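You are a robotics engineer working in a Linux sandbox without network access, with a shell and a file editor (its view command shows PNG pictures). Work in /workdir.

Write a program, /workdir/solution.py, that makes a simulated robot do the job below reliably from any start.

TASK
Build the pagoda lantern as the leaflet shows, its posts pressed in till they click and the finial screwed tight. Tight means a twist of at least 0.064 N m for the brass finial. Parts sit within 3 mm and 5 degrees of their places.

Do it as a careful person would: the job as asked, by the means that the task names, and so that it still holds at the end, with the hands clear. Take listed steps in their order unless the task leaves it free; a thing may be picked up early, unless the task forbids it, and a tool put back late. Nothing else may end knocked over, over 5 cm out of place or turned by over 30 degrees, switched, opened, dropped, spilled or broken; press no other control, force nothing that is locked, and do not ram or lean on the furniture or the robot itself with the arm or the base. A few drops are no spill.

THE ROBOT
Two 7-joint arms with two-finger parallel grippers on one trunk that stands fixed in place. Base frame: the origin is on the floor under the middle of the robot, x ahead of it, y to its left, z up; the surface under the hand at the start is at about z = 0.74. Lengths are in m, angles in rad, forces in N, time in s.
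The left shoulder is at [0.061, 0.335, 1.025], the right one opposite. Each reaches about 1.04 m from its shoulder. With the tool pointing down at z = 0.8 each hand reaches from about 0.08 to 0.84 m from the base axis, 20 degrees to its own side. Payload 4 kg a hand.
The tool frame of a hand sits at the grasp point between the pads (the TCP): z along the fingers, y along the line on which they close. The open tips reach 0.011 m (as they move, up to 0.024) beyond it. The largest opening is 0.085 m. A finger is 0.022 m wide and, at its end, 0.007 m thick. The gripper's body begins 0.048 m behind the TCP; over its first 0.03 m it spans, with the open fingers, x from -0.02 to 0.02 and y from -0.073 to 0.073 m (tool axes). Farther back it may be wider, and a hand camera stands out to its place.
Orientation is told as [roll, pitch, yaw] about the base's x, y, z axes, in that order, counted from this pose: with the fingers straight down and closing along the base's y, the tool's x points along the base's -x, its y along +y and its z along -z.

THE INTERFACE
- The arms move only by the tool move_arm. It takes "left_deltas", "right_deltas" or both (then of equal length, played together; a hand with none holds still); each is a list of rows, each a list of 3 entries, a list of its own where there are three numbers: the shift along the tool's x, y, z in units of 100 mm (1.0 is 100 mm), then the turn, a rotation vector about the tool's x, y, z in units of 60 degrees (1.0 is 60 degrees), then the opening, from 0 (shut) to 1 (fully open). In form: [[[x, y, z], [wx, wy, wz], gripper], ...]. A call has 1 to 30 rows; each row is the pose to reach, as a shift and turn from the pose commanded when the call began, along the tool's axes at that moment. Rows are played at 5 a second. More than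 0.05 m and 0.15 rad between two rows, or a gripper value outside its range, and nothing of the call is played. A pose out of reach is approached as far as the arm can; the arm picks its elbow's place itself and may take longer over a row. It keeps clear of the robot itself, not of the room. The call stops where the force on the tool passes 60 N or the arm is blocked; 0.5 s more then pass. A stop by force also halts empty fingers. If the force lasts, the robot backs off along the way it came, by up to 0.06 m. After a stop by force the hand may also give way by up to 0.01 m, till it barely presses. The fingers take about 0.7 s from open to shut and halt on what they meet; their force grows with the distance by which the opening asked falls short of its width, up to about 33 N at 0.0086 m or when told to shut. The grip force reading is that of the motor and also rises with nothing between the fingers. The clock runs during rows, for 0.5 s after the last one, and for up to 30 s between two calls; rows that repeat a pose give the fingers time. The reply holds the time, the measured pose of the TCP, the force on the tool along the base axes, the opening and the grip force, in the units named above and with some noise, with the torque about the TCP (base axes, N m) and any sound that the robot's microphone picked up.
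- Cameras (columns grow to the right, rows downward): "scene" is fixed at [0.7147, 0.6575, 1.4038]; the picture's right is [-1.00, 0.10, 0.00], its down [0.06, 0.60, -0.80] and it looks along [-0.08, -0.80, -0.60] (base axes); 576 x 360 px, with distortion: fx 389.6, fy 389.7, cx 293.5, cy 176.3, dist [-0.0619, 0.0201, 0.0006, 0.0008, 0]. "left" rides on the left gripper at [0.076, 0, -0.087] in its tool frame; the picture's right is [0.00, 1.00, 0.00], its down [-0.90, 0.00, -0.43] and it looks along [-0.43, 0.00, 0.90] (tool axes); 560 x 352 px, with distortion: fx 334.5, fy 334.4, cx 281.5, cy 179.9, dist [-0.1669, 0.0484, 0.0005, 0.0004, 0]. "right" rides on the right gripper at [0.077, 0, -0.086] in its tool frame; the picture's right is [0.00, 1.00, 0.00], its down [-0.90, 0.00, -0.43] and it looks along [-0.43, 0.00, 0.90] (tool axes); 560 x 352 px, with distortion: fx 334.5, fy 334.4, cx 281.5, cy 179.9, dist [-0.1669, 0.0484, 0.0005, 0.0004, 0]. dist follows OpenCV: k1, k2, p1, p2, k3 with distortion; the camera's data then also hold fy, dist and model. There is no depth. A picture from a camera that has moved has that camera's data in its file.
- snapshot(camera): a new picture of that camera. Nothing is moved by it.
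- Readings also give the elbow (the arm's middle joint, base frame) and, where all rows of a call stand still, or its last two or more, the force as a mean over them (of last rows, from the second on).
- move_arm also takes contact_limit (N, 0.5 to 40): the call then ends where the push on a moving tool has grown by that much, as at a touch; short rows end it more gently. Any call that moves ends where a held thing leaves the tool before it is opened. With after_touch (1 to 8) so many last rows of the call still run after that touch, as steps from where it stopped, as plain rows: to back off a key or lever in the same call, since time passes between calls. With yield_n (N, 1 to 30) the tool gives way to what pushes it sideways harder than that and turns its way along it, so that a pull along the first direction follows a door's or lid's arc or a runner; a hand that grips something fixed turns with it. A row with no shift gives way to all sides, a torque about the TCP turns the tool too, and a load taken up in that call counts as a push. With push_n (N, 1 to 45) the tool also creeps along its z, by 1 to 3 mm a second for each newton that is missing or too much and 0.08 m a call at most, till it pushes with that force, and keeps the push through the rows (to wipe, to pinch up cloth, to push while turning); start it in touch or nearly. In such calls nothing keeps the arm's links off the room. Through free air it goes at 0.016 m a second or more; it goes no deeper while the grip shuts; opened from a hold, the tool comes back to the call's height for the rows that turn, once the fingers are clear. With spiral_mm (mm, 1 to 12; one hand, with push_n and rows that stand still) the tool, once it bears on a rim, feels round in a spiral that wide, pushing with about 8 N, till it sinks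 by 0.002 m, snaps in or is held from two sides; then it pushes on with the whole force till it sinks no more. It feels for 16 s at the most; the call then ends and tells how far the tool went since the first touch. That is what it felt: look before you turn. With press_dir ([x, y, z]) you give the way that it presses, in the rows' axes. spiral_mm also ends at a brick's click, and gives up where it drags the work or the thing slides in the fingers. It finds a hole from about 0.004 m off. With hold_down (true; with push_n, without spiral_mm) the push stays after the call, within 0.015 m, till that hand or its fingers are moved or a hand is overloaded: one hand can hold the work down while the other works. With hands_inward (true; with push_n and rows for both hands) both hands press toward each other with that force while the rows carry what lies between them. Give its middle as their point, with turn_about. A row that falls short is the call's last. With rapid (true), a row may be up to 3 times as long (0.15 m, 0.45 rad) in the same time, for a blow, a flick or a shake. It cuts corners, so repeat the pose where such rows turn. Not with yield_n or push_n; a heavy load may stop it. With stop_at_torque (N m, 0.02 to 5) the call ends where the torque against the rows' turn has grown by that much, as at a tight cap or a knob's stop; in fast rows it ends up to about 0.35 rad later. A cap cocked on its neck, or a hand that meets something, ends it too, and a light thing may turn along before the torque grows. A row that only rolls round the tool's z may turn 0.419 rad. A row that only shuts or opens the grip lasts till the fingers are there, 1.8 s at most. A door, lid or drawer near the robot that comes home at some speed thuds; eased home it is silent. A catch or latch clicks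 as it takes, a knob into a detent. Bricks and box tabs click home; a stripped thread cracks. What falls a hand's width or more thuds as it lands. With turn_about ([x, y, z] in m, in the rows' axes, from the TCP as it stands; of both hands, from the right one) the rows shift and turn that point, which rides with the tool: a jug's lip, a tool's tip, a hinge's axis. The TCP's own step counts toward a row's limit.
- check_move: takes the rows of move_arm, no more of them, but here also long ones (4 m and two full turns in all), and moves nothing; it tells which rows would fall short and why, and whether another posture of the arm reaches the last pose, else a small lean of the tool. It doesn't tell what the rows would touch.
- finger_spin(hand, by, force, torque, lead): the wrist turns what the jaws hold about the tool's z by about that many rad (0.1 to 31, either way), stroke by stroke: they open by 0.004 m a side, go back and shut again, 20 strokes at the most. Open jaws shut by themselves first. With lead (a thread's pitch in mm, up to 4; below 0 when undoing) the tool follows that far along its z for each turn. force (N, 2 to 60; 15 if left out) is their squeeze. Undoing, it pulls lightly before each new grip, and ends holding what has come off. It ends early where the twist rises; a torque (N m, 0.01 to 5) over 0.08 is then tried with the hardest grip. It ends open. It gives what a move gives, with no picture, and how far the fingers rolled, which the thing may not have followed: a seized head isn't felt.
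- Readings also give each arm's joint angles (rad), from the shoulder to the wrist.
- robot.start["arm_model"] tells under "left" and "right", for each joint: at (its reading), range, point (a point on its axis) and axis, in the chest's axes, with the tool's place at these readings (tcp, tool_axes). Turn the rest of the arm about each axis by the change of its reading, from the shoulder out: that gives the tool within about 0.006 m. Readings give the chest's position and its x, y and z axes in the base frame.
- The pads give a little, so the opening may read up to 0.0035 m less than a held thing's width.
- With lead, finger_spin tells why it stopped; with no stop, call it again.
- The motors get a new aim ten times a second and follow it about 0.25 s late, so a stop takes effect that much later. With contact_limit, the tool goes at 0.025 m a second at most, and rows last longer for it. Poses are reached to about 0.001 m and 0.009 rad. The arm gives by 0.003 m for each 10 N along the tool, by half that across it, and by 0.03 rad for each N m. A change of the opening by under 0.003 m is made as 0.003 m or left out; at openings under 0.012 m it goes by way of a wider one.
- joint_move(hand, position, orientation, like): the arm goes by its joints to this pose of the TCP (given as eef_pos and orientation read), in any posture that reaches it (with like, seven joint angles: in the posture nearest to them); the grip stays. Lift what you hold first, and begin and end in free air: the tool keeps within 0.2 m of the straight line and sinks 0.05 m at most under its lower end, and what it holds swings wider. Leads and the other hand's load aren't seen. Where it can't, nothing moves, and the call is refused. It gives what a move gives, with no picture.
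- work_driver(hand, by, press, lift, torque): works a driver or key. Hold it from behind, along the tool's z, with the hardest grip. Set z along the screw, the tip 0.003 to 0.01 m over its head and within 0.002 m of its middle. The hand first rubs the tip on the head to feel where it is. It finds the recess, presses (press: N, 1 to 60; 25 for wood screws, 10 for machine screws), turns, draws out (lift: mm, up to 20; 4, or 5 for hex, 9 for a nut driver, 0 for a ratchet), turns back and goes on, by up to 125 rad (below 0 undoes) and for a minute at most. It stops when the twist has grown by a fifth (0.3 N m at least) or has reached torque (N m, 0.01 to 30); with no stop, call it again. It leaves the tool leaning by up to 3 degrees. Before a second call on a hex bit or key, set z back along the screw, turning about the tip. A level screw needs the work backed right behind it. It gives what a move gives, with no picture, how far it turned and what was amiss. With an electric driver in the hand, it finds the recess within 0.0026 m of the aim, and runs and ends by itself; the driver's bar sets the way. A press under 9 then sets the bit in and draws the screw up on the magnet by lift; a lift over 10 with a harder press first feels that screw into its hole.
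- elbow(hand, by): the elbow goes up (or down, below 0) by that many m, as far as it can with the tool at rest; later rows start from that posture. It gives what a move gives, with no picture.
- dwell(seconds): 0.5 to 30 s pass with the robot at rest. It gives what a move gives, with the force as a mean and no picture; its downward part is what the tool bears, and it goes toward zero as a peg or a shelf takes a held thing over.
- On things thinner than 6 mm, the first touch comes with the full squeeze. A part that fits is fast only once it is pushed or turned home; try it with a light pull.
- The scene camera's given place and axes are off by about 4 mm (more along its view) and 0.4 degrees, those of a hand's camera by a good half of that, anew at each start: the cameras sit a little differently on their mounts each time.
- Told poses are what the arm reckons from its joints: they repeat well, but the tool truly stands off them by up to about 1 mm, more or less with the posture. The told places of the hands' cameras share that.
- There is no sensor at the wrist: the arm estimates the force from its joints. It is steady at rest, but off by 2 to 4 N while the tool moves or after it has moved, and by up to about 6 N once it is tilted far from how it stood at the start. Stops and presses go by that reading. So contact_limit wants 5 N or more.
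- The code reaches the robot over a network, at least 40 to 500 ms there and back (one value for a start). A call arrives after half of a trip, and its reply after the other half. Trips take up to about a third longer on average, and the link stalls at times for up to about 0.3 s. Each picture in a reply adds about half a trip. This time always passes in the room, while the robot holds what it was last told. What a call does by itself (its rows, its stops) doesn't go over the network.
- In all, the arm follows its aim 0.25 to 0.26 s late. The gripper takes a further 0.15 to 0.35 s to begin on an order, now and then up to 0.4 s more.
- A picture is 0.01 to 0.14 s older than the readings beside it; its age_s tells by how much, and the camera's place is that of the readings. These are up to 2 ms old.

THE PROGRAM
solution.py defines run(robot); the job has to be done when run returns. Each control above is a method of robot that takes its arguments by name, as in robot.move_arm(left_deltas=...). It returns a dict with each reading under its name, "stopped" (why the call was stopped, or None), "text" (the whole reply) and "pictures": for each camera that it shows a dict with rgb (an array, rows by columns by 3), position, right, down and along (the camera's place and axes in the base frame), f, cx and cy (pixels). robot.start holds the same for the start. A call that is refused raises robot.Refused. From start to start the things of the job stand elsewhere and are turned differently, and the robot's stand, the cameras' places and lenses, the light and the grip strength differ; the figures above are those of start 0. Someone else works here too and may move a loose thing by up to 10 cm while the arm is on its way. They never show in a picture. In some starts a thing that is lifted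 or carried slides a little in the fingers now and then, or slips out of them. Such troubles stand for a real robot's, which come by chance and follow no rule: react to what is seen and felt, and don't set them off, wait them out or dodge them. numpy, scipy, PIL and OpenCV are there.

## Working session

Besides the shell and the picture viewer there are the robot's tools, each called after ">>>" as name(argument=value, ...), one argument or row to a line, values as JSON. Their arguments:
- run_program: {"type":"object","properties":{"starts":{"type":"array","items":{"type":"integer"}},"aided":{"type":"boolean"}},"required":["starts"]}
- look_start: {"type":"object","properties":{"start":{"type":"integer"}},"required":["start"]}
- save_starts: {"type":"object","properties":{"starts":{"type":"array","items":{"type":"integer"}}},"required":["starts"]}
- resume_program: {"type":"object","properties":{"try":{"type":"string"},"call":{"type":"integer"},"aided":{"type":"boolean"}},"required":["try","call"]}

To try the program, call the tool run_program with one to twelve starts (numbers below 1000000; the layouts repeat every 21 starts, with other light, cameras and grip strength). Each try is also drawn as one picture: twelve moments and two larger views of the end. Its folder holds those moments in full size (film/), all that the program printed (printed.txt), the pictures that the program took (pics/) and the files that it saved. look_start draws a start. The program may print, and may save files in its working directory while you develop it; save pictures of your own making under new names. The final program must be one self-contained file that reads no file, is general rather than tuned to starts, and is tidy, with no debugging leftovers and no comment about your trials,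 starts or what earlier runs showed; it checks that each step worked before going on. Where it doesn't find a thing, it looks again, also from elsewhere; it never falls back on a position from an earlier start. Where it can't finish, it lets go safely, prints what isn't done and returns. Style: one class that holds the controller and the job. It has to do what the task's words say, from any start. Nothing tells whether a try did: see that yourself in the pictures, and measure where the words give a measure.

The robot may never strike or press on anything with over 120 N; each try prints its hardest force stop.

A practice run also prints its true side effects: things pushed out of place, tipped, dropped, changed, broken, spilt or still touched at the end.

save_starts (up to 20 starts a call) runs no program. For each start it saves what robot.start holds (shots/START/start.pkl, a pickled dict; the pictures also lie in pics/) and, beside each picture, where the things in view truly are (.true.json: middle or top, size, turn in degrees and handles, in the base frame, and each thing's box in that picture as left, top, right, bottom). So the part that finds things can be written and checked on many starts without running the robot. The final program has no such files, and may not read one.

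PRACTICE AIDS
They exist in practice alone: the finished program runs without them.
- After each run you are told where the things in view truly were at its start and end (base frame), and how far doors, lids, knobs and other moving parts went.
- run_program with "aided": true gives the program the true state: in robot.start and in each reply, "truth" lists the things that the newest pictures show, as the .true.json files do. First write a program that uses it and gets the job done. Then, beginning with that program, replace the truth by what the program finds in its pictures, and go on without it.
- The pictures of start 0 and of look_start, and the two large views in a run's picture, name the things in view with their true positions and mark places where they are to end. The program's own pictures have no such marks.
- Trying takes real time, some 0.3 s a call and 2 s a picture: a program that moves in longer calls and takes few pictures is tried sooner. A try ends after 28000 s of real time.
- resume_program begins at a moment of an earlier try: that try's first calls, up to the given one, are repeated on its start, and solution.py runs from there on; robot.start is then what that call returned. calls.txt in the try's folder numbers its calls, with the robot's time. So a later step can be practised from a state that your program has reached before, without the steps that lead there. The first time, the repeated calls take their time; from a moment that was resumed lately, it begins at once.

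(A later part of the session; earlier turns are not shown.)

>>> run_program(
  starts=[210,213,222,223,224,225,226,227,228,229,230,231],
)

```text
start 210: the program ran to its end; ended at 942 s after 387 calls; force stops 0; side effects: none; picture: runs/065_start210/film.png
truly, at the start (base frame, m): lantern plinth middle [0.663, -0.011, 0.756], turned -179.0 degrees; fretwork pane middle [0.623, 0.248, 0.793], turned 0.0 degrees; fretwork pane middle [0.623, 0.198, 0.793], turned 0.0 degrees; fretwork pane middle [0.624, 0.148, 0.793], turned 0.0 degrees; fretwork pane middle [0.624, 0.098, 0.793], turned 0.0 degrees; pink votive middle [0.832, 0.041, 0.77], turned 165.0 degrees; pagoda roof middle [0.82, -0.215, 0.784], turned -90.0 degrees; grooved post middle [0.627, -0.272, 0.808], turned -82.0 degrees; grooved post middle [0.636, -0.331, 0.808], turned -82.0 degrees; grooved post middle [0.695, -0.323, 0.808], turned -82.0 degrees; grooved post middle [0.686, -0.263, 0.808], turned -82.0 degrees; brass finial middle [0.641, -0.173, 0.754], turned 152.0 degrees; pane block middle [0.623, 0.173, 0.753], turned -90.0 degrees; post block middle [0.661, -0.297, 0.751], turned -82.0 degrees; drip pan middle [0.66, -0.438, 0.765], turned -90.0 degrees; drip pan middle [0.66, -0.525, 0.765], turned -90.0 degrees
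truly, at the end (base frame, m): lantern plinth middle [0.664, -0.011, 0.756], turned -180.0 degrees; fretwork pane middle [0.665, 0.039, 0.811], turned 0.0 degrees; pink votive middle [0.665, -0.01, 0.794], turned -113.0 degrees; pagoda roof middle [0.665, -0.011, 0.904], turned -90.0 degrees; grooved post middle [0.714, 0.039, 0.811], turned -90.0 degrees; grooved post middle [0.614, 0.039, 0.811], turned -90.0 degrees; brass finial middle [0.665, -0.011, 0.959], turned 128.0 degrees; drip pan middle [0.66, -0.438, 0.765], turned -90.0 degrees; drip pan middle [0.66, -0.525, 0.765], turned -90.0 degrees; drip pan middle [0.66, -0.612, 0.765], turned -90.0 degrees; post block middle [0.66, -0.298, 0.751], turned -82.0 degrees; drip pan middle [0.738, -0.481, 0.765], turned -90.0 degrees; drip pan middle [0.738, -0.569, 0.765], turned -90.0 degrees; peg board middle [0.75, -0.525, 0.753], turned -90.0 degrees; pane block middle [0.623, 0.173, 0.753], turned -90.0 degrees; plain brass cup middle [0.835, -0.465, 0.771], turned -90.0 degrees
Done: the lantern is built.

start 213: the program ran to its end; ended at 910 s after 403 calls; force stops 0; side effects: none; picture: runs/065_start213/film.png
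truly, at the start (base frame, m): lantern plinth middle [0.613, 0.019, 0.756], turned -92.0 degrees; fretwork pane middle [0.619, 0.293, 0.793], turned -1.0 degrees; fretwork pane middle [0.619, 0.243, 0.793], turned -1.0 degrees; fretwork pane middle [0.618, 0.193, 0.793], turned -1.0 degrees; fretwork pane middle [0.618, 0.143, 0.793], turned -1.0 degrees; pink votive middle [0.751, 0.138, 0.77], turned 112.0 degrees; pagoda roof middle [0.785, -0.18, 0.784], turned -96.0 degrees; grooved post middle [0.554, -0.208, 0.808], turned -72.0 degrees; grooved post middle [0.573, -0.265, 0.808], turned -72.0 degrees; grooved post middle [0.63, -0.247, 0.808], turned -72.0 degrees; grooved post middle [0.611, -0.19, 0.808], turned -72.0 degrees; brass finial middle [0.739, -0.04, 0.754], turned 71.0 degrees; pane block middle [0.618, 0.218, 0.753], turned -91.0 degrees; post block middle [0.592, -0.228, 0.751], turned -72.0 degrees; drip pan middle [0.61, -0.388, 0.765], turned -90.0 degrees
truly, at the end (base frame, m): lantern plinth middle [0.613, 0.019, 0.756], turned -95.0 degrees; fretwork pane middle [0.609, -0.03, 0.811], turned -5.0 degrees; pink votive middle [0.614, 0.019, 0.794], turned 107.0 degrees; pagoda roof middle [0.613, 0.019, 0.904], turned -94.0 degrees; grooved post middle [0.659, -0.035, 0.811], turned -95.0 degrees; grooved post middle [0.559, -0.026, 0.811], turned -95.0 degrees; brass finial middle [0.613, 0.019, 0.959], turned 40.0 degrees; drip pan middle [0.61, -0.475, 0.765], turned -90.0 degrees; drip pan middle [0.61, -0.388, 0.765], turned -90.0 degrees; drip pan middle [0.61, -0.562, 0.765], turned -90.0 degrees; drip pan middle [0.688, -0.431, 0.765], turned -90.0 degrees; drip pan middle [0.688, -0.519, 0.765], turned -90.0 degrees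; peg board middle [0.7, -0.475, 0.753], turned -90.0 degrees; post block middle [0.591, -0.228, 0.751], turned -72.0 degrees; pane block middle [0.618, 0.217, 0.753], turned -91.0 degrees; plain brass cup middle [0.785, -0.415, 0.771], turned -90.0 degrees
Setback: the fingers missed the roof
Done: the lantern is built.

start 222: the program ran to its end; ended at 903 s after 408 calls; force stops 0; side effects: none; picture: runs/065_start222/film.png
truly, at the start (base frame, m): lantern plinth middle [0.651, 0.014, 0.756], turned -175.0 degrees; fretwork pane middle [0.645, 0.305, 0.793], turned -7.0 degrees; fretwork pane middle [0.639, 0.256, 0.793], turned -7.0 degrees; fretwork pane middle [0.633, 0.206, 0.793], turned -7.0 degrees; fretwork pane middle [0.627, 0.157, 0.793], turned -7.0 degrees; pink votive middle [0.785, 0.021, 0.77], turned -6.0 degrees; pagoda roof middle [0.836, -0.179, 0.784], turned -88.0 degrees; grooved post middle [0.611, -0.136, 0.808], turned -69.0 degrees; grooved post middle [0.633, -0.192, 0.808], turned -69.0 degrees; grooved post middle [0.689, -0.17, 0.808], turned -69.0 degrees; grooved post middle [0.667, -0.114, 0.808], turned -69.0 degrees; brass finial middle [0.693, -0.285, 0.754], turned -83.0 degrees; pane block middle [0.636, 0.231, 0.753], turned -97.0 degrees; post block middle [0.65, -0.153, 0.751], turned -69.0 degrees; drip pan middle [0.66, -0.388, 0.765], turned -90.0 degrees; drip pan middle [0.66, -0.475, 0.765], turned -90.0 degrees
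truly, at the end (base frame, m): lantern plinth middle [0.651, 0.014, 0.756], turned -176.0 degrees; fretwork pane middle [0.655, -0.036, 0.811], turned 4.0 degrees; pink votive middle [0.651, 0.015, 0.794], turned -4.0 degrees; pagoda roof middle [0.651, 0.014, 0.904], turned -86.0 degrees; grooved post middle [0.705, -0.032, 0.811], turned -85.0 degrees; grooved post middle [0.605, -0.04, 0.811], turned -86.0 degrees; brass finial middle [0.651, 0.014, 0.959], turned 102.0 degrees; drip pan middle [0.66, -0.475, 0.765], turned -90.0 degrees; drip pan middle [0.66, -0.388, 0.765], turned -90.0 degrees; drip pan middle [0.66, -0.562, 0.765], turned -90.0 degrees; drip pan middle [0.738, -0.431, 0.765], turned -90.0 degrees; peg board middle [0.75, -0.475, 0.753], turned -90.0 degrees; pane block middle [0.636, 0.231, 0.753], turned -97.0 degrees; plain brass cup middle [0.835, -0.415, 0.771], turned -90.0 degrees; plain brass cup middle [0.835, -0.355, 0.771], turned -90.0 degrees; post block middle [0.649, -0.153, 0.751], turned -68.0 degrees
Done: the lantern is built.

start 223: the program ran to its end; ended at 976 s after 384 calls; force stops 0; side effects: none; picture: runs/065_start223/film.png
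truly, at the start (base frame, m): lantern plinth middle [0.595, -0.106, 0.756], turned -92.0 degrees; fretwork pane middle [0.6, 0.169, 0.793], turned -4.0 degrees; fretwork pane middle [0.597, 0.119, 0.793], turned -4.0 degrees; fretwork pane middle [0.593, 0.07, 0.793], turned -4.0 degrees; fretwork pane middle [0.59, 0.02, 0.793], turned -4.0 degrees; pink votive middle [0.814, 0.135, 0.77], turned -135.0 degrees; pagoda roof middle [0.773, -0.263, 0.784], turned -90.0 degrees; grooved post middle [0.564, -0.321, 0.808], turned -85.0 degrees; grooved post middle [0.569, -0.381, 0.808], turned -85.0 degrees; grooved post middle [0.629, -0.376, 0.808], turned -85.0 degrees; grooved post middle [0.623, -0.316, 0.808], turned -85.0 degrees; brass finial middle [0.713, -0.042, 0.754], turned -106.0 degrees; drip pan middle [0.61, -0.488, 0.765], turned -90.0 degrees; drip pan middle [0.61, -0.575, 0.765], turned -90.0 degrees; post block middle [0.596, -0.348, 0.751], turned -85.0 degrees; drip pan middle [0.688, -0.531, 0.765], turned -90.0 degrees
truly, at the end (base frame, m): lantern plinth middle [0.596, -0.106, 0.756], turned -92.0 degrees; fretwork pane middle [0.594, -0.155, 0.811], turned -2.0 degrees; fretwork pane middle [0.598, -0.056, 0.811], turned -2.0 degrees; pink votive middle [0.597, -0.106, 0.794], turned -102.0 degrees; pagoda roof middle [0.595, -0.106, 0.904], turned -93.0 degrees; grooved post middle [0.647, -0.058, 0.811], turned -93.0 degrees; grooved post middle [0.644, -0.158, 0.811], turned -94.0 degrees; grooved post middle [0.548, -0.054, 0.811], turned -92.0 degrees; grooved post middle [0.544, -0.154, 0.811], turned -92.0 degrees; brass finial middle [0.595, -0.106, 0.959], turned 64.0 degrees; drip pan middle [0.61, -0.488, 0.765],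 turned -90.0 degrees; drip pan middle [0.61, -0.575, 0.765], turned -90.0 degrees; post block middle [0.596, -0.348, 0.751], turned -85.0 degrees; drip pan middle [0.688, -0.531, 0.765], turned -90.0 degrees; drip pan middle [0.61, -0.662, 0.765], turned -90.0 degrees; drip pan middle [0.688, -0.619, 0.765], turned -90.0 degrees
Done: the lantern is built.

start 224: the program ran to its end; ended at 895 s after 413 calls; force stops 0; side effects: none; picture: runs/065_start224/film.png
truly, at the start (base frame, m): lantern plinth middle [0.722, 0.076, 0.756], turned 174.0 degrees; fretwork pane middle [0.624, 0.348, 0.793], turned -6.0 degrees; fretwork pane middle [0.619, 0.299, 0.793], turned -6.0 degrees; fretwork pane middle [0.615, 0.249, 0.793], turned -6.0 degrees; fretwork pane middle [0.61, 0.199, 0.793], turned -6.0 degrees; pink votive middle [0.848, 0.182, 0.77], turned 171.0 degrees; pagoda roof middle [0.747, -0.119, 0.784], turned -91.0 degrees; grooved post middle [0.552, -0.136, 0.808], turned -97.0 degrees; grooved post middle [0.545, -0.196, 0.808], turned -97.0 degrees; grooved post middle [0.604, -0.203, 0.808], turned -97.0 degrees; grooved post middle [0.611, -0.143, 0.808], turned -97.0 degrees; brass finial middle [0.551, 0.093, 0.754], turned 121.0 degrees; post block middle [0.578, -0.169, 0.751], turned -97.0 degrees; drip pan middle [0.61, -0.338, 0.765], turned -90.0 degrees; drip pan middle [0.61, -0.425, 0.765], turned -90.0 degrees; pane block middle [0.617, 0.274, 0.753], turned -96.0 degrees
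truly, at the end (base frame, m): lantern plinth middle [0.71, 0.083, 0.756], turned -164.0 degrees; fretwork pane middle [0.696, 0.13, 0.811], turned 16.0 degrees; pink votive middle [0.711, 0.083, 0.794], turned -112.0 degrees; pagoda roof middle [0.71, 0.083, 0.904], turned -73.0 degrees; grooved post middle [0.744, 0.144, 0.811], turned -74.0 degrees; brass finial middle [0.71, 0.083, 0.959], turned 119.0 degrees; drip pan middle [0.61, -0.425, 0.765], turned -90.0 degrees; drip pan middle [0.61, -0.512, 0.765], turned -90.0 degrees; drip pan middle [0.61, -0.338, 0.765], turned -90.0 degrees; drip pan middle [0.688, -0.469, 0.765], turned -90.0 degrees; drip pan middle [0.688, -0.381, 0.765], turned -90.0 degrees; peg board middle [0.7, -0.425, 0.753], turned -90.0 degrees; pane block middle [0.617, 0.273, 0.753], turned -95.0 degrees; post block middle [0.578, -0.169, 0.751], turned -97.0 degrees
Done: the lantern is built.

start 225: the program ran to its end; ended at 966 s after 454 calls; force stops 0; side effects: none; picture: runs/065_start225/film.png
truly, at the start (base frame, m): lantern plinth middle [0.677, 0.11, 0.756], turned -84.0 degrees; fretwork pane middle [0.591, 0.402, 0.793], turned 1.0 degrees; fretwork pane middle [0.592, 0.352, 0.793], turned 1.0 degrees; fretwork pane middle [0.593, 0.302, 0.793], turned 1.0 degrees; fretwork pane middle [0.594, 0.252, 0.793], turned 1.0 degrees; pink votive middle [0.711, 0.334, 0.77], turned -91.0 degrees; pagoda roof middle [0.762, -0.107, 0.784], turned -84.0 degrees; grooved post middle [0.567, -0.076, 0.808], turned -93.0 degrees; grooved post middle [0.564, -0.136, 0.808], turned -93.0 degrees; grooved post middle [0.624, -0.139, 0.808], turned -93.0 degrees; grooved post middle [0.627,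 -0.08, 0.808], turned -93.0 degrees; brass finial middle [0.815, 0.092, 0.754], turned -52.0 degrees; pane block middle [0.593, 0.327, 0.753], turned -89.0 degrees; drip pan middle [0.61, -0.288, 0.765], turned -90.0 degrees; post block middle [0.596, -0.108, 0.751], turned -93.0 degrees; drip pan middle [0.61, -0.375, 0.765], turned -90.0 degrees
truly, at the end (base frame, m): lantern plinth middle [0.677, 0.11, 0.756], turned -84.0 degrees; fretwork pane middle [0.672, 0.16, 0.811], turned 6.0 degrees; pagoda roof middle [0.677, 0.11, 0.904], turned -84.0 degrees; grooved post middle [0.623, 0.155, 0.811], turned -83.0 degrees; grooved post middle [0.722, 0.165, 0.811], turned -84.0 degrees; brass finial middle [0.677, 0.11, 0.959], turned 63.0 degrees; drip pan middle [0.61, -0.462, 0.765], turned -90.0 degrees; drip pan middle [0.61, -0.375, 0.765], turned -90.0 degrees; pane block middle [0.592, 0.328, 0.753], turned -89.0 degrees; drip pan middle [0.688, -0.419, 0.765], turned -90.0 degrees; drip pan middle [0.61, -0.288, 0.765], turned -90.0 degrees; drip pan middle [0.688, -0.331, 0.765], turned -90.0 degrees; peg board middle [0.7, -0.375, 0.753], turned -90.0 degrees; plain brass cup middle [0.785, -0.435, 0.771], turned -90.0 degrees; blue-banded cup middle [0.785, -0.495, 0.771], turned -90.0 degrees; plain brass cup middle [0.785, -0.375, 0.771], turned -90.0 degrees
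Setback: the votive is no longer where it was
Setback: the pane slipped out of the fingers
Done: the lantern is built.

start 226: the program ran to its end; ended at 1110 s after 509 calls; force stops 0; side effects: none; picture: runs/065_start226/film.png
truly, at the start (base frame, m): lantern plinth middle [0.64, -0.07, 0.756], turned -92.0 degrees; fretwork pane middle [0.58, 0.214, 0.793], turned -3.0 degrees; fretwork pane middle [0.578, 0.165, 0.793], turned -3.0 degrees; fretwork pane middle [0.575, 0.115, 0.793], turned -3.0 degrees; fretwork pane middle [0.573, 0.065, 0.793], turned -3.0 degrees; pink votive middle [0.772, -0.013, 0.77], turned 60.0 degrees; pagoda roof middle [0.783, -0.279, 0.784], turned -64.0 degrees; grooved post middle [0.557, -0.319, 0.808], turned -84.0 degrees; grooved post middle [0.563, -0.378, 0.808], turned -84.0 degrees; grooved post middle [0.623, -0.373, 0.808], turned -84.0 degrees; grooved post middle [0.617, -0.313, 0.808], turned -84.0 degrees; brass finial middle [0.762, -0.096, 0.754], turned -106.0 degrees; pane block middle [0.577, 0.14, 0.753], turned -93.0 degrees; post block middle [0.59, -0.346, 0.751], turned -84.0 degrees; drip pan middle [0.61, -0.488, 0.765], turned -90.0 degrees; drip pan middle [0.61, -0.575, 0.765], turned -90.0 degrees
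truly, at the end (base frame, m): lantern plinth middle [0.641, -0.071, 0.756], turned -91.0 degrees; fretwork pane middle [0.643, -0.021, 0.811], turned -1.0 degrees; fretwork pane middle [0.64, -0.121, 0.811], turned -1.0 degrees; fretwork pane middle [0.592, -0.07, 0.811], turned 89.0 degrees; pagoda roof middle [0.641, -0.071, 0.904], turned -91.0 degrees; grooved post middle [0.59, -0.12, 0.811], turned -93.0 degrees; grooved post middle [0.592, -0.02, 0.811], turned -90.0 degrees; grooved post middle [0.692, -0.022, 0.811], turned -91.0 degrees; brass finial middle [0.641, -0.071, 0.959], turned -143.0 degrees; drip pan middle [0.61, -0.488, 0.765], turned -90.0 degrees; post block middle [0.589, -0.346, 0.751], turned -84.0 degrees; drip pan middle [0.61, -0.575, 0.765], turned -90.0 degrees; drip pan middle [0.688, -0.531, 0.765], turned -90.0 degrees; drip pan middle [0.61, -0.662, 0.765], turned -90.0 degrees; drip pan middle [0.688, -0.619, 0.765], turned -90.0 degrees; peg board middle [0.7, -0.575, 0.753], turned -90.0 degrees
Done: the lantern is built.

start 227: the program ran to its end; ended at 874 s after 392 calls; force stops 0; side effects: none; picture: runs/065_start227/film.png
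truly, at the start (base frame, m): lantern plinth middle [0.644, -0.011, 0.756], turned -90.0 degrees; fretwork pane middle [0.588, 0.27, 0.793], turned -3.0 degrees; fretwork pane middle [0.585, 0.22, 0.793], turned -3.0 degrees; fretwork pane middle [0.582, 0.17, 0.793], turned -3.0 degrees; fretwork pane middle [0.579, 0.12, 0.793], turned -3.0 degrees; pink votive middle [0.695, 0.154, 0.77], turned -117.0 degrees; pagoda roof middle [0.772, -0.205, 0.784], turned -85.0 degrees; grooved post middle [0.582, -0.147, 0.808], turned -104.0 degrees; grooved post middle [0.567, -0.206, 0.808], turned -104.0 degrees; grooved post middle [0.626, -0.22, 0.808], turned -104.0 degrees; grooved post middle [0.64, -0.162, 0.808], turned -104.0 degrees; brass finial middle [0.791, -0.057, 0.754], turned -110.0 degrees; pane block middle [0.584, 0.195, 0.753], turned -93.0 degrees; post block middle [0.604, -0.184, 0.751], turned -104.0 degrees; drip pan middle [0.61, -0.438, 0.765], turned -90.0 degrees; drip pan middle [0.688, -0.481, 0.765], turned -90.0 degrees
truly, at the end (base frame, m): lantern plinth middle [0.644, -0.011, 0.756], turned -90.0 degrees; fretwork pane middle [0.644, 0.04, 0.811], turned 0.0 degrees; pink votive middle [0.645, -0.01, 0.794], turned -116.0 degrees; pagoda roof middle [0.644, -0.011, 0.904], turned -90.0 degrees; grooved post middle [0.594, 0.04, 0.811], turned -91.0 degrees; grooved post middle [0.694, 0.039, 0.811], turned -91.0 degrees; grooved post middle [0.594, -0.061, 0.811], turned -90.0 degrees; brass finial middle [0.644, -0.011, 0.959], turned 82.0 degrees; drip pan middle [0.61, -0.438, 0.765], turned -90.0 degrees; drip pan middle [0.61, -0.525, 0.765], turned -90.0 degrees; drip pan middle [0.688, -0.481, 0.765], turned -90.0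 degrees; drip pan middle [0.61, -0.612, 0.765], turned -90.0 degrees; drip pan middle [0.688, -0.569, 0.765], turned -90.0 degrees; peg board middle [0.7, -0.525, 0.753], turned -90.0 degrees; plain brass cup middle [0.785, -0.465, 0.771], turned -90.0 degrees; plain brass cup middle [0.785, -0.405, 0.771], turned -90.0 degrees
Done: the lantern is built.

start 228: the program ran to its end; ended at 940 s after 445 calls; force stops 0; side effects: none; picture: runs/065_start228/film.png
truly, at the start (base frame, m): lantern plinth middle [0.602, -0.083, 0.756], turned -84.0 degrees; fretwork pane middle [0.637, 0.21, 0.793], turned 11.0 degrees; fretwork pane middle [0.647, 0.161, 0.793], turned 11.0 degrees; fretwork pane middle [0.656, 0.112, 0.793], turned 11.0 degrees; fretwork pane middle [0.666, 0.063, 0.793], turned 11.0 degrees; pink votive middle [0.832, 0.057, 0.77], turned 80.0 degrees; pagoda roof middle [0.788, -0.302, 0.784], turned -96.0 degrees; grooved post middle [0.579, -0.271, 0.808], turned -102.0 degrees; grooved post middle [0.566, -0.33, 0.808], turned -102.0 degrees; grooved post middle [0.624, -0.343, 0.808], turned -102.0 degrees; grooved post middle [0.637, -0.284, 0.808], turned -102.0 degrees; brass finial middle [0.773, -0.137, 0.754], turned 119.0 degrees; post block middle [0.602, -0.307, 0.751], turned -102.0 degrees; pane block middle [0.652, 0.137, 0.753], turned -79.0 degrees; drip pan middle [0.61, -0.488, 0.765], turned -90.0 degrees; drip pan middle [0.61, -0.575, 0.765], turned -90.0 degrees
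truly, at the end (base frame, m): lantern plinth middle [0.602, -0.082, 0.756], turned -88.0 degrees; fretwork pane middle [0.553, -0.084, 0.811], turned -88.0 degrees; fretwork pane middle [0.6, -0.032, 0.811], turned 2.0 degrees; fretwork pane middle [0.604, -0.132, 0.811], turned 2.0 degrees; fretwork pane middle [0.653, -0.08, 0.811], turned 92.0 degrees; pink votive middle [0.602, -0.082, 0.794], turned 122.0 degrees; pagoda roof middle [0.602, -0.082, 0.904], turned -88.0 degrees; grooved post middle [0.654, -0.131, 0.811], turned -88.0 degrees; grooved post middle [0.554, -0.134, 0.811], turned -88.0 degrees; grooved post middle [0.551, -0.034, 0.811], turned -89.0 degrees; grooved post middle [0.651, -0.031, 0.811], turned -88.0 degrees; brass finial middle [0.602, -0.082, 0.959], turned 101.0 degrees; drip pan middle [0.61, -0.488, 0.765], turned -90.0 degrees; drip pan middle [0.61, -0.575, 0.765], turned -90.0 degrees; post block middle [0.601, -0.307, 0.751], turned -102.0 degrees; drip pan middle [0.688, -0.531, 0.765], turned -90.0 degrees
Done: the lantern is built.

start 229: the program ran to its end; ended at 927 s after 411 calls; force stops 0; side effects: none; picture: runs/065_start229/film.png
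truly, at the start (base frame, m): lantern plinth middle [0.729, 0.126, 0.756], turned -100.0 degrees; fretwork pane middle [0.689, 0.408, 0.793], turned -2.0 degrees; fretwork pane middle [0.687, 0.358, 0.793], turned -2.0 degrees; fretwork pane middle [0.686, 0.308, 0.793], turned -2.0 degrees; fretwork pane middle [0.684, 0.258, 0.793], turned -2.0 degrees; pink votive middle [0.874, 0.074, 0.77], turned 51.0 degrees; pagoda roof middle [0.825, -0.086, 0.784], turned -94.0 degrees; grooved post middle [0.628, -0.05, 0.808], turned -97.0 degrees; grooved post middle [0.621, -0.109, 0.808], turned -97.0 degrees; grooved post middle [0.681, -0.116, 0.808], turned -97.0 degrees; grooved post middle [0.688, -0.057, 0.808], turned -97.0 degrees; brass finial middle [0.582, -0.265, 0.754], turned -109.0 degrees; post block middle [0.655, -0.083, 0.751], turned -97.0 degrees; drip pan middle [0.66, -0.288, 0.765], turned -90.0 degrees; drip pan middle [0.66, -0.375, 0.765], turned -90.0 degrees; drip pan middle [0.738, -0.331, 0.765], turned -90.0 degrees
truly, at the end (base frame, m): lantern plinth middle [0.688, 0.125, 0.756], turned -75.0 degrees; fretwork pane middle [0.675, 0.173, 0.811], turned 15.0 degrees; pagoda roof middle [0.688, 0.126, 0.904], turned -74.0 degrees; grooved post middle [0.627, 0.16, 0.811], turned -74.0 degrees; grooved post middle [0.723, 0.187, 0.811], turned -77.0 degrees; brass finial middle [0.688, 0.126, 0.959], turned -119.0 degrees; drip pan middle [0.66, -0.462, 0.765], turned -90.0 degrees; drip pan middle [0.66, -0.375, 0.765], turned -90.0 degrees; drip pan middle [0.66, -0.288, 0.765], turned -90.0 degrees; pane block middle [0.686, 0.334, 0.753], turned -92.0 degrees; drip pan middle [0.738, -0.419, 0.765], turned -90.0 degrees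; drip pan middle [0.738, -0.331, 0.765], turned -90.0 degrees; peg board middle [0.75, -0.375, 0.753], turned -90.0 degrees; plain brass cup middle [0.835, -0.435, 0.771], turned -90.0 degrees; blue-banded cup middle [0.835, -0.495, 0.771], turned -90.0 degrees; plain brass cup middle [0.835, -0.375, 0.771], turned -90.0 degrees
Done: the lantern is built.

start 230: the program ran to its end; ended at 1034 s after 412 calls; force stops 0; side effects: none; picture: runs/065_start230/film.png
truly, at the start (base frame, m): lantern plinth middle [0.748, 0.082, 0.756], turned 89.0 degrees; fretwork pane middle [0.589, 0.292, 0.793], turned 3.0 degrees; fretwork pane middle [0.591, 0.242, 0.793], turned 3.0 degrees; fretwork pane middle [0.594, 0.192, 0.793], turned 3.0 degrees; fretwork pane middle [0.597, 0.142, 0.793], turned 3.0 degrees; pink votive middle [0.603, 0.021, 0.77], turned 174.0 degrees; pagoda roof middle [0.751, -0.177, 0.784], turned 94.0 degrees; grooved post middle [0.564, -0.106, 0.808], turned -96.0 degrees; grooved post middle [0.558, -0.166, 0.808], turned -96.0 degrees; grooved post middle [0.618, -0.172, 0.808], turned -96.0 degrees; grooved post middle [0.624, -0.112, 0.808], turned -96.0 degrees; brass finial middle [0.619, -0.039, 0.754], turned 157.0 degrees; pane block middle [0.593, 0.217, 0.753], turned -87.0 degrees; drip pan middle [0.61, -0.338, 0.765], turned -90.0 degrees; post block middle [0.591, -0.139, 0.751], turned -96.0 degrees; drip pan middle [0.61, -0.425, 0.765], turned -90.0 degrees
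truly, at the end (base frame, m): lantern plinth middle [0.733, 0.055, 0.756], turned 113.0 degrees; fretwork pane middle [0.714, 0.101, 0.811], turned 24.0 degrees; pink votive middle [0.734, 0.055, 0.794], turned 134.0 degrees; pagoda roof middle [0.733, 0.054, 0.904], turned 114.0 degrees; grooved post middle [0.759, 0.121, 0.811], turned -67.0 degrees; brass finial middle [0.733, 0.054, 0.959], turned -148.0 degrees; drip pan middle [0.61, -0.425, 0.765], turned -90.0 degrees; drip pan middle [0.61, -0.512, 0.765], turned -90.0 degrees; drip pan middle [0.61, -0.338, 0.765], turned -90.0 degrees; drip pan middle [0.688, -0.469, 0.765], turned -90.0 degrees; drip pan middle [0.688, -0.381, 0.765], turned -90.0 degrees; peg board middle [0.7, -0.425, 0.753], turned -90.0 degrees; pane block middle [0.593, 0.218, 0.753], turned -87.0 degrees; plain brass cup middle [0.785, -0.425, 0.771], turned -90.0 degrees; plain brass cup middle [0.785, -0.485, 0.771], turned -90.0 degrees; plain brass cup middle [0.785, -0.365, 0.771], turned -90.0 degrees
Done: the lantern is built.

start 231: the program ran to its end; ended at 1068 s after 404 calls; force stops 0; side effects: none; picture: runs/065_start231/film.png
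truly, at the start (base frame, m): lantern plinth middle [0.663, -0.011, 0.756], turned -179.0 degrees; fretwork pane middle [0.623, 0.248, 0.793], turned 0.0 degrees; fretwork pane middle [0.623, 0.198, 0.793], turned 0.0 degrees; fretwork pane middle [0.624, 0.148, 0.793], turned 0.0 degrees; fretwork pane middle [0.624, 0.098, 0.793], turned 0.0 degrees; pink votive middle [0.832, 0.041, 0.77], turned 165.0 degrees; pagoda roof middle [0.82, -0.215, 0.784], turned -90.0 degrees; grooved post middle [0.627, -0.272, 0.808], turned -82.0 degrees; grooved post middle [0.636, -0.331, 0.808], turned -82.0 degrees; grooved post middle [0.695, -0.323, 0.808], turned -82.0 degrees; grooved post middle [0.686, -0.263, 0.808], turned -82.0 degrees; brass finial middle [0.641, -0.173, 0.754], turned 152.0 degrees; pane block middle [0.623, 0.173, 0.753], turned -90.0 degrees; post block middle [0.661, -0.297, 0.751], turned -82.0 degrees; drip pan middle [0.66, -0.438, 0.765], turned -90.0 degrees; drip pan middle [0.66, -0.525, 0.765], turned -90.0 degrees
truly, at the end (base frame, m): lantern plinth middle [0.663, -0.011, 0.756], turned -179.0 degrees; fretwork pane middle [0.663, 0.039, 0.811], turned 1.0 degrees; pink votive middle [0.664, -0.012, 0.794], turned 168.0 degrees; pagoda roof middle [0.663, -0.011, 0.904], turned -89.0 degrees; grooved post middle [0.713, 0.039, 0.811], turned -88.0 degrees; grooved post middle [0.613, 0.038, 0.811], turned -89.0 degrees; brass finial middle [0.663, -0.011, 0.959], turned 125.0 degrees; drip pan middle [0.66, -0.438, 0.765], turned -90.0 degrees; drip pan middle [0.66, -0.525, 0.765], turned -90.0 degrees; drip pan middle [0.66, -0.612, 0.765], turned -90.0 degrees; post block middle [0.66, -0.298, 0.751], turned -82.0 degrees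; drip pan middle [0.738, -0.481, 0.765], turned -90.0 degrees; drip pan middle [0.738, -0.569, 0.765], turned -90.0 degrees; peg board middle [0.75, -0.525, 0.753], turned -90.0 degrees; pane block middle [0.623, 0.173, 0.753], turned -90.0 degrees; plain brass cup middle [0.835, -0.465, 0.771], turned -90.0 degrees
Done: the lantern is built.
```

```bash
cd /workdir; cat dev/endm.py; python3 dev/endm.py 065; ls view/end065*
```

```text
import cv2,glob,numpy as np,sys
run=sys.argv[1]
tiles=[]
for d in sorted(glob.glob(f'runs/{run}_start*'),key=lambda s:int(s.split('start')[1])):
    f=sorted(glob.glob(d+'/film/*.png'))[-1]
    a=cv2.imread(f)
    h,w=a.shape[:2]
    a=cv2.resize(a[60:340,200:480],(280,280))
    b=cv2.imread(sorted(glob.glob(d+'/pics/*.png'))[-1])
    b=cv2.resize(b[:,104:456],(280,280))
    t=np.hstack([a,b]); cv2.putText(t,d.split('_')[-1],(5,18),0,0.6,(0,0,255),2); tiles.append(t)
while len(tiles)%3: tiles.append(np.zeros_like(tiles[0]))
cv2.imwrite(f'view/end{run}.png',np.vstack([np.hstack(tiles[i:i+3]) for i in range(0,len(tiles),3)]))
view/end065.png
```

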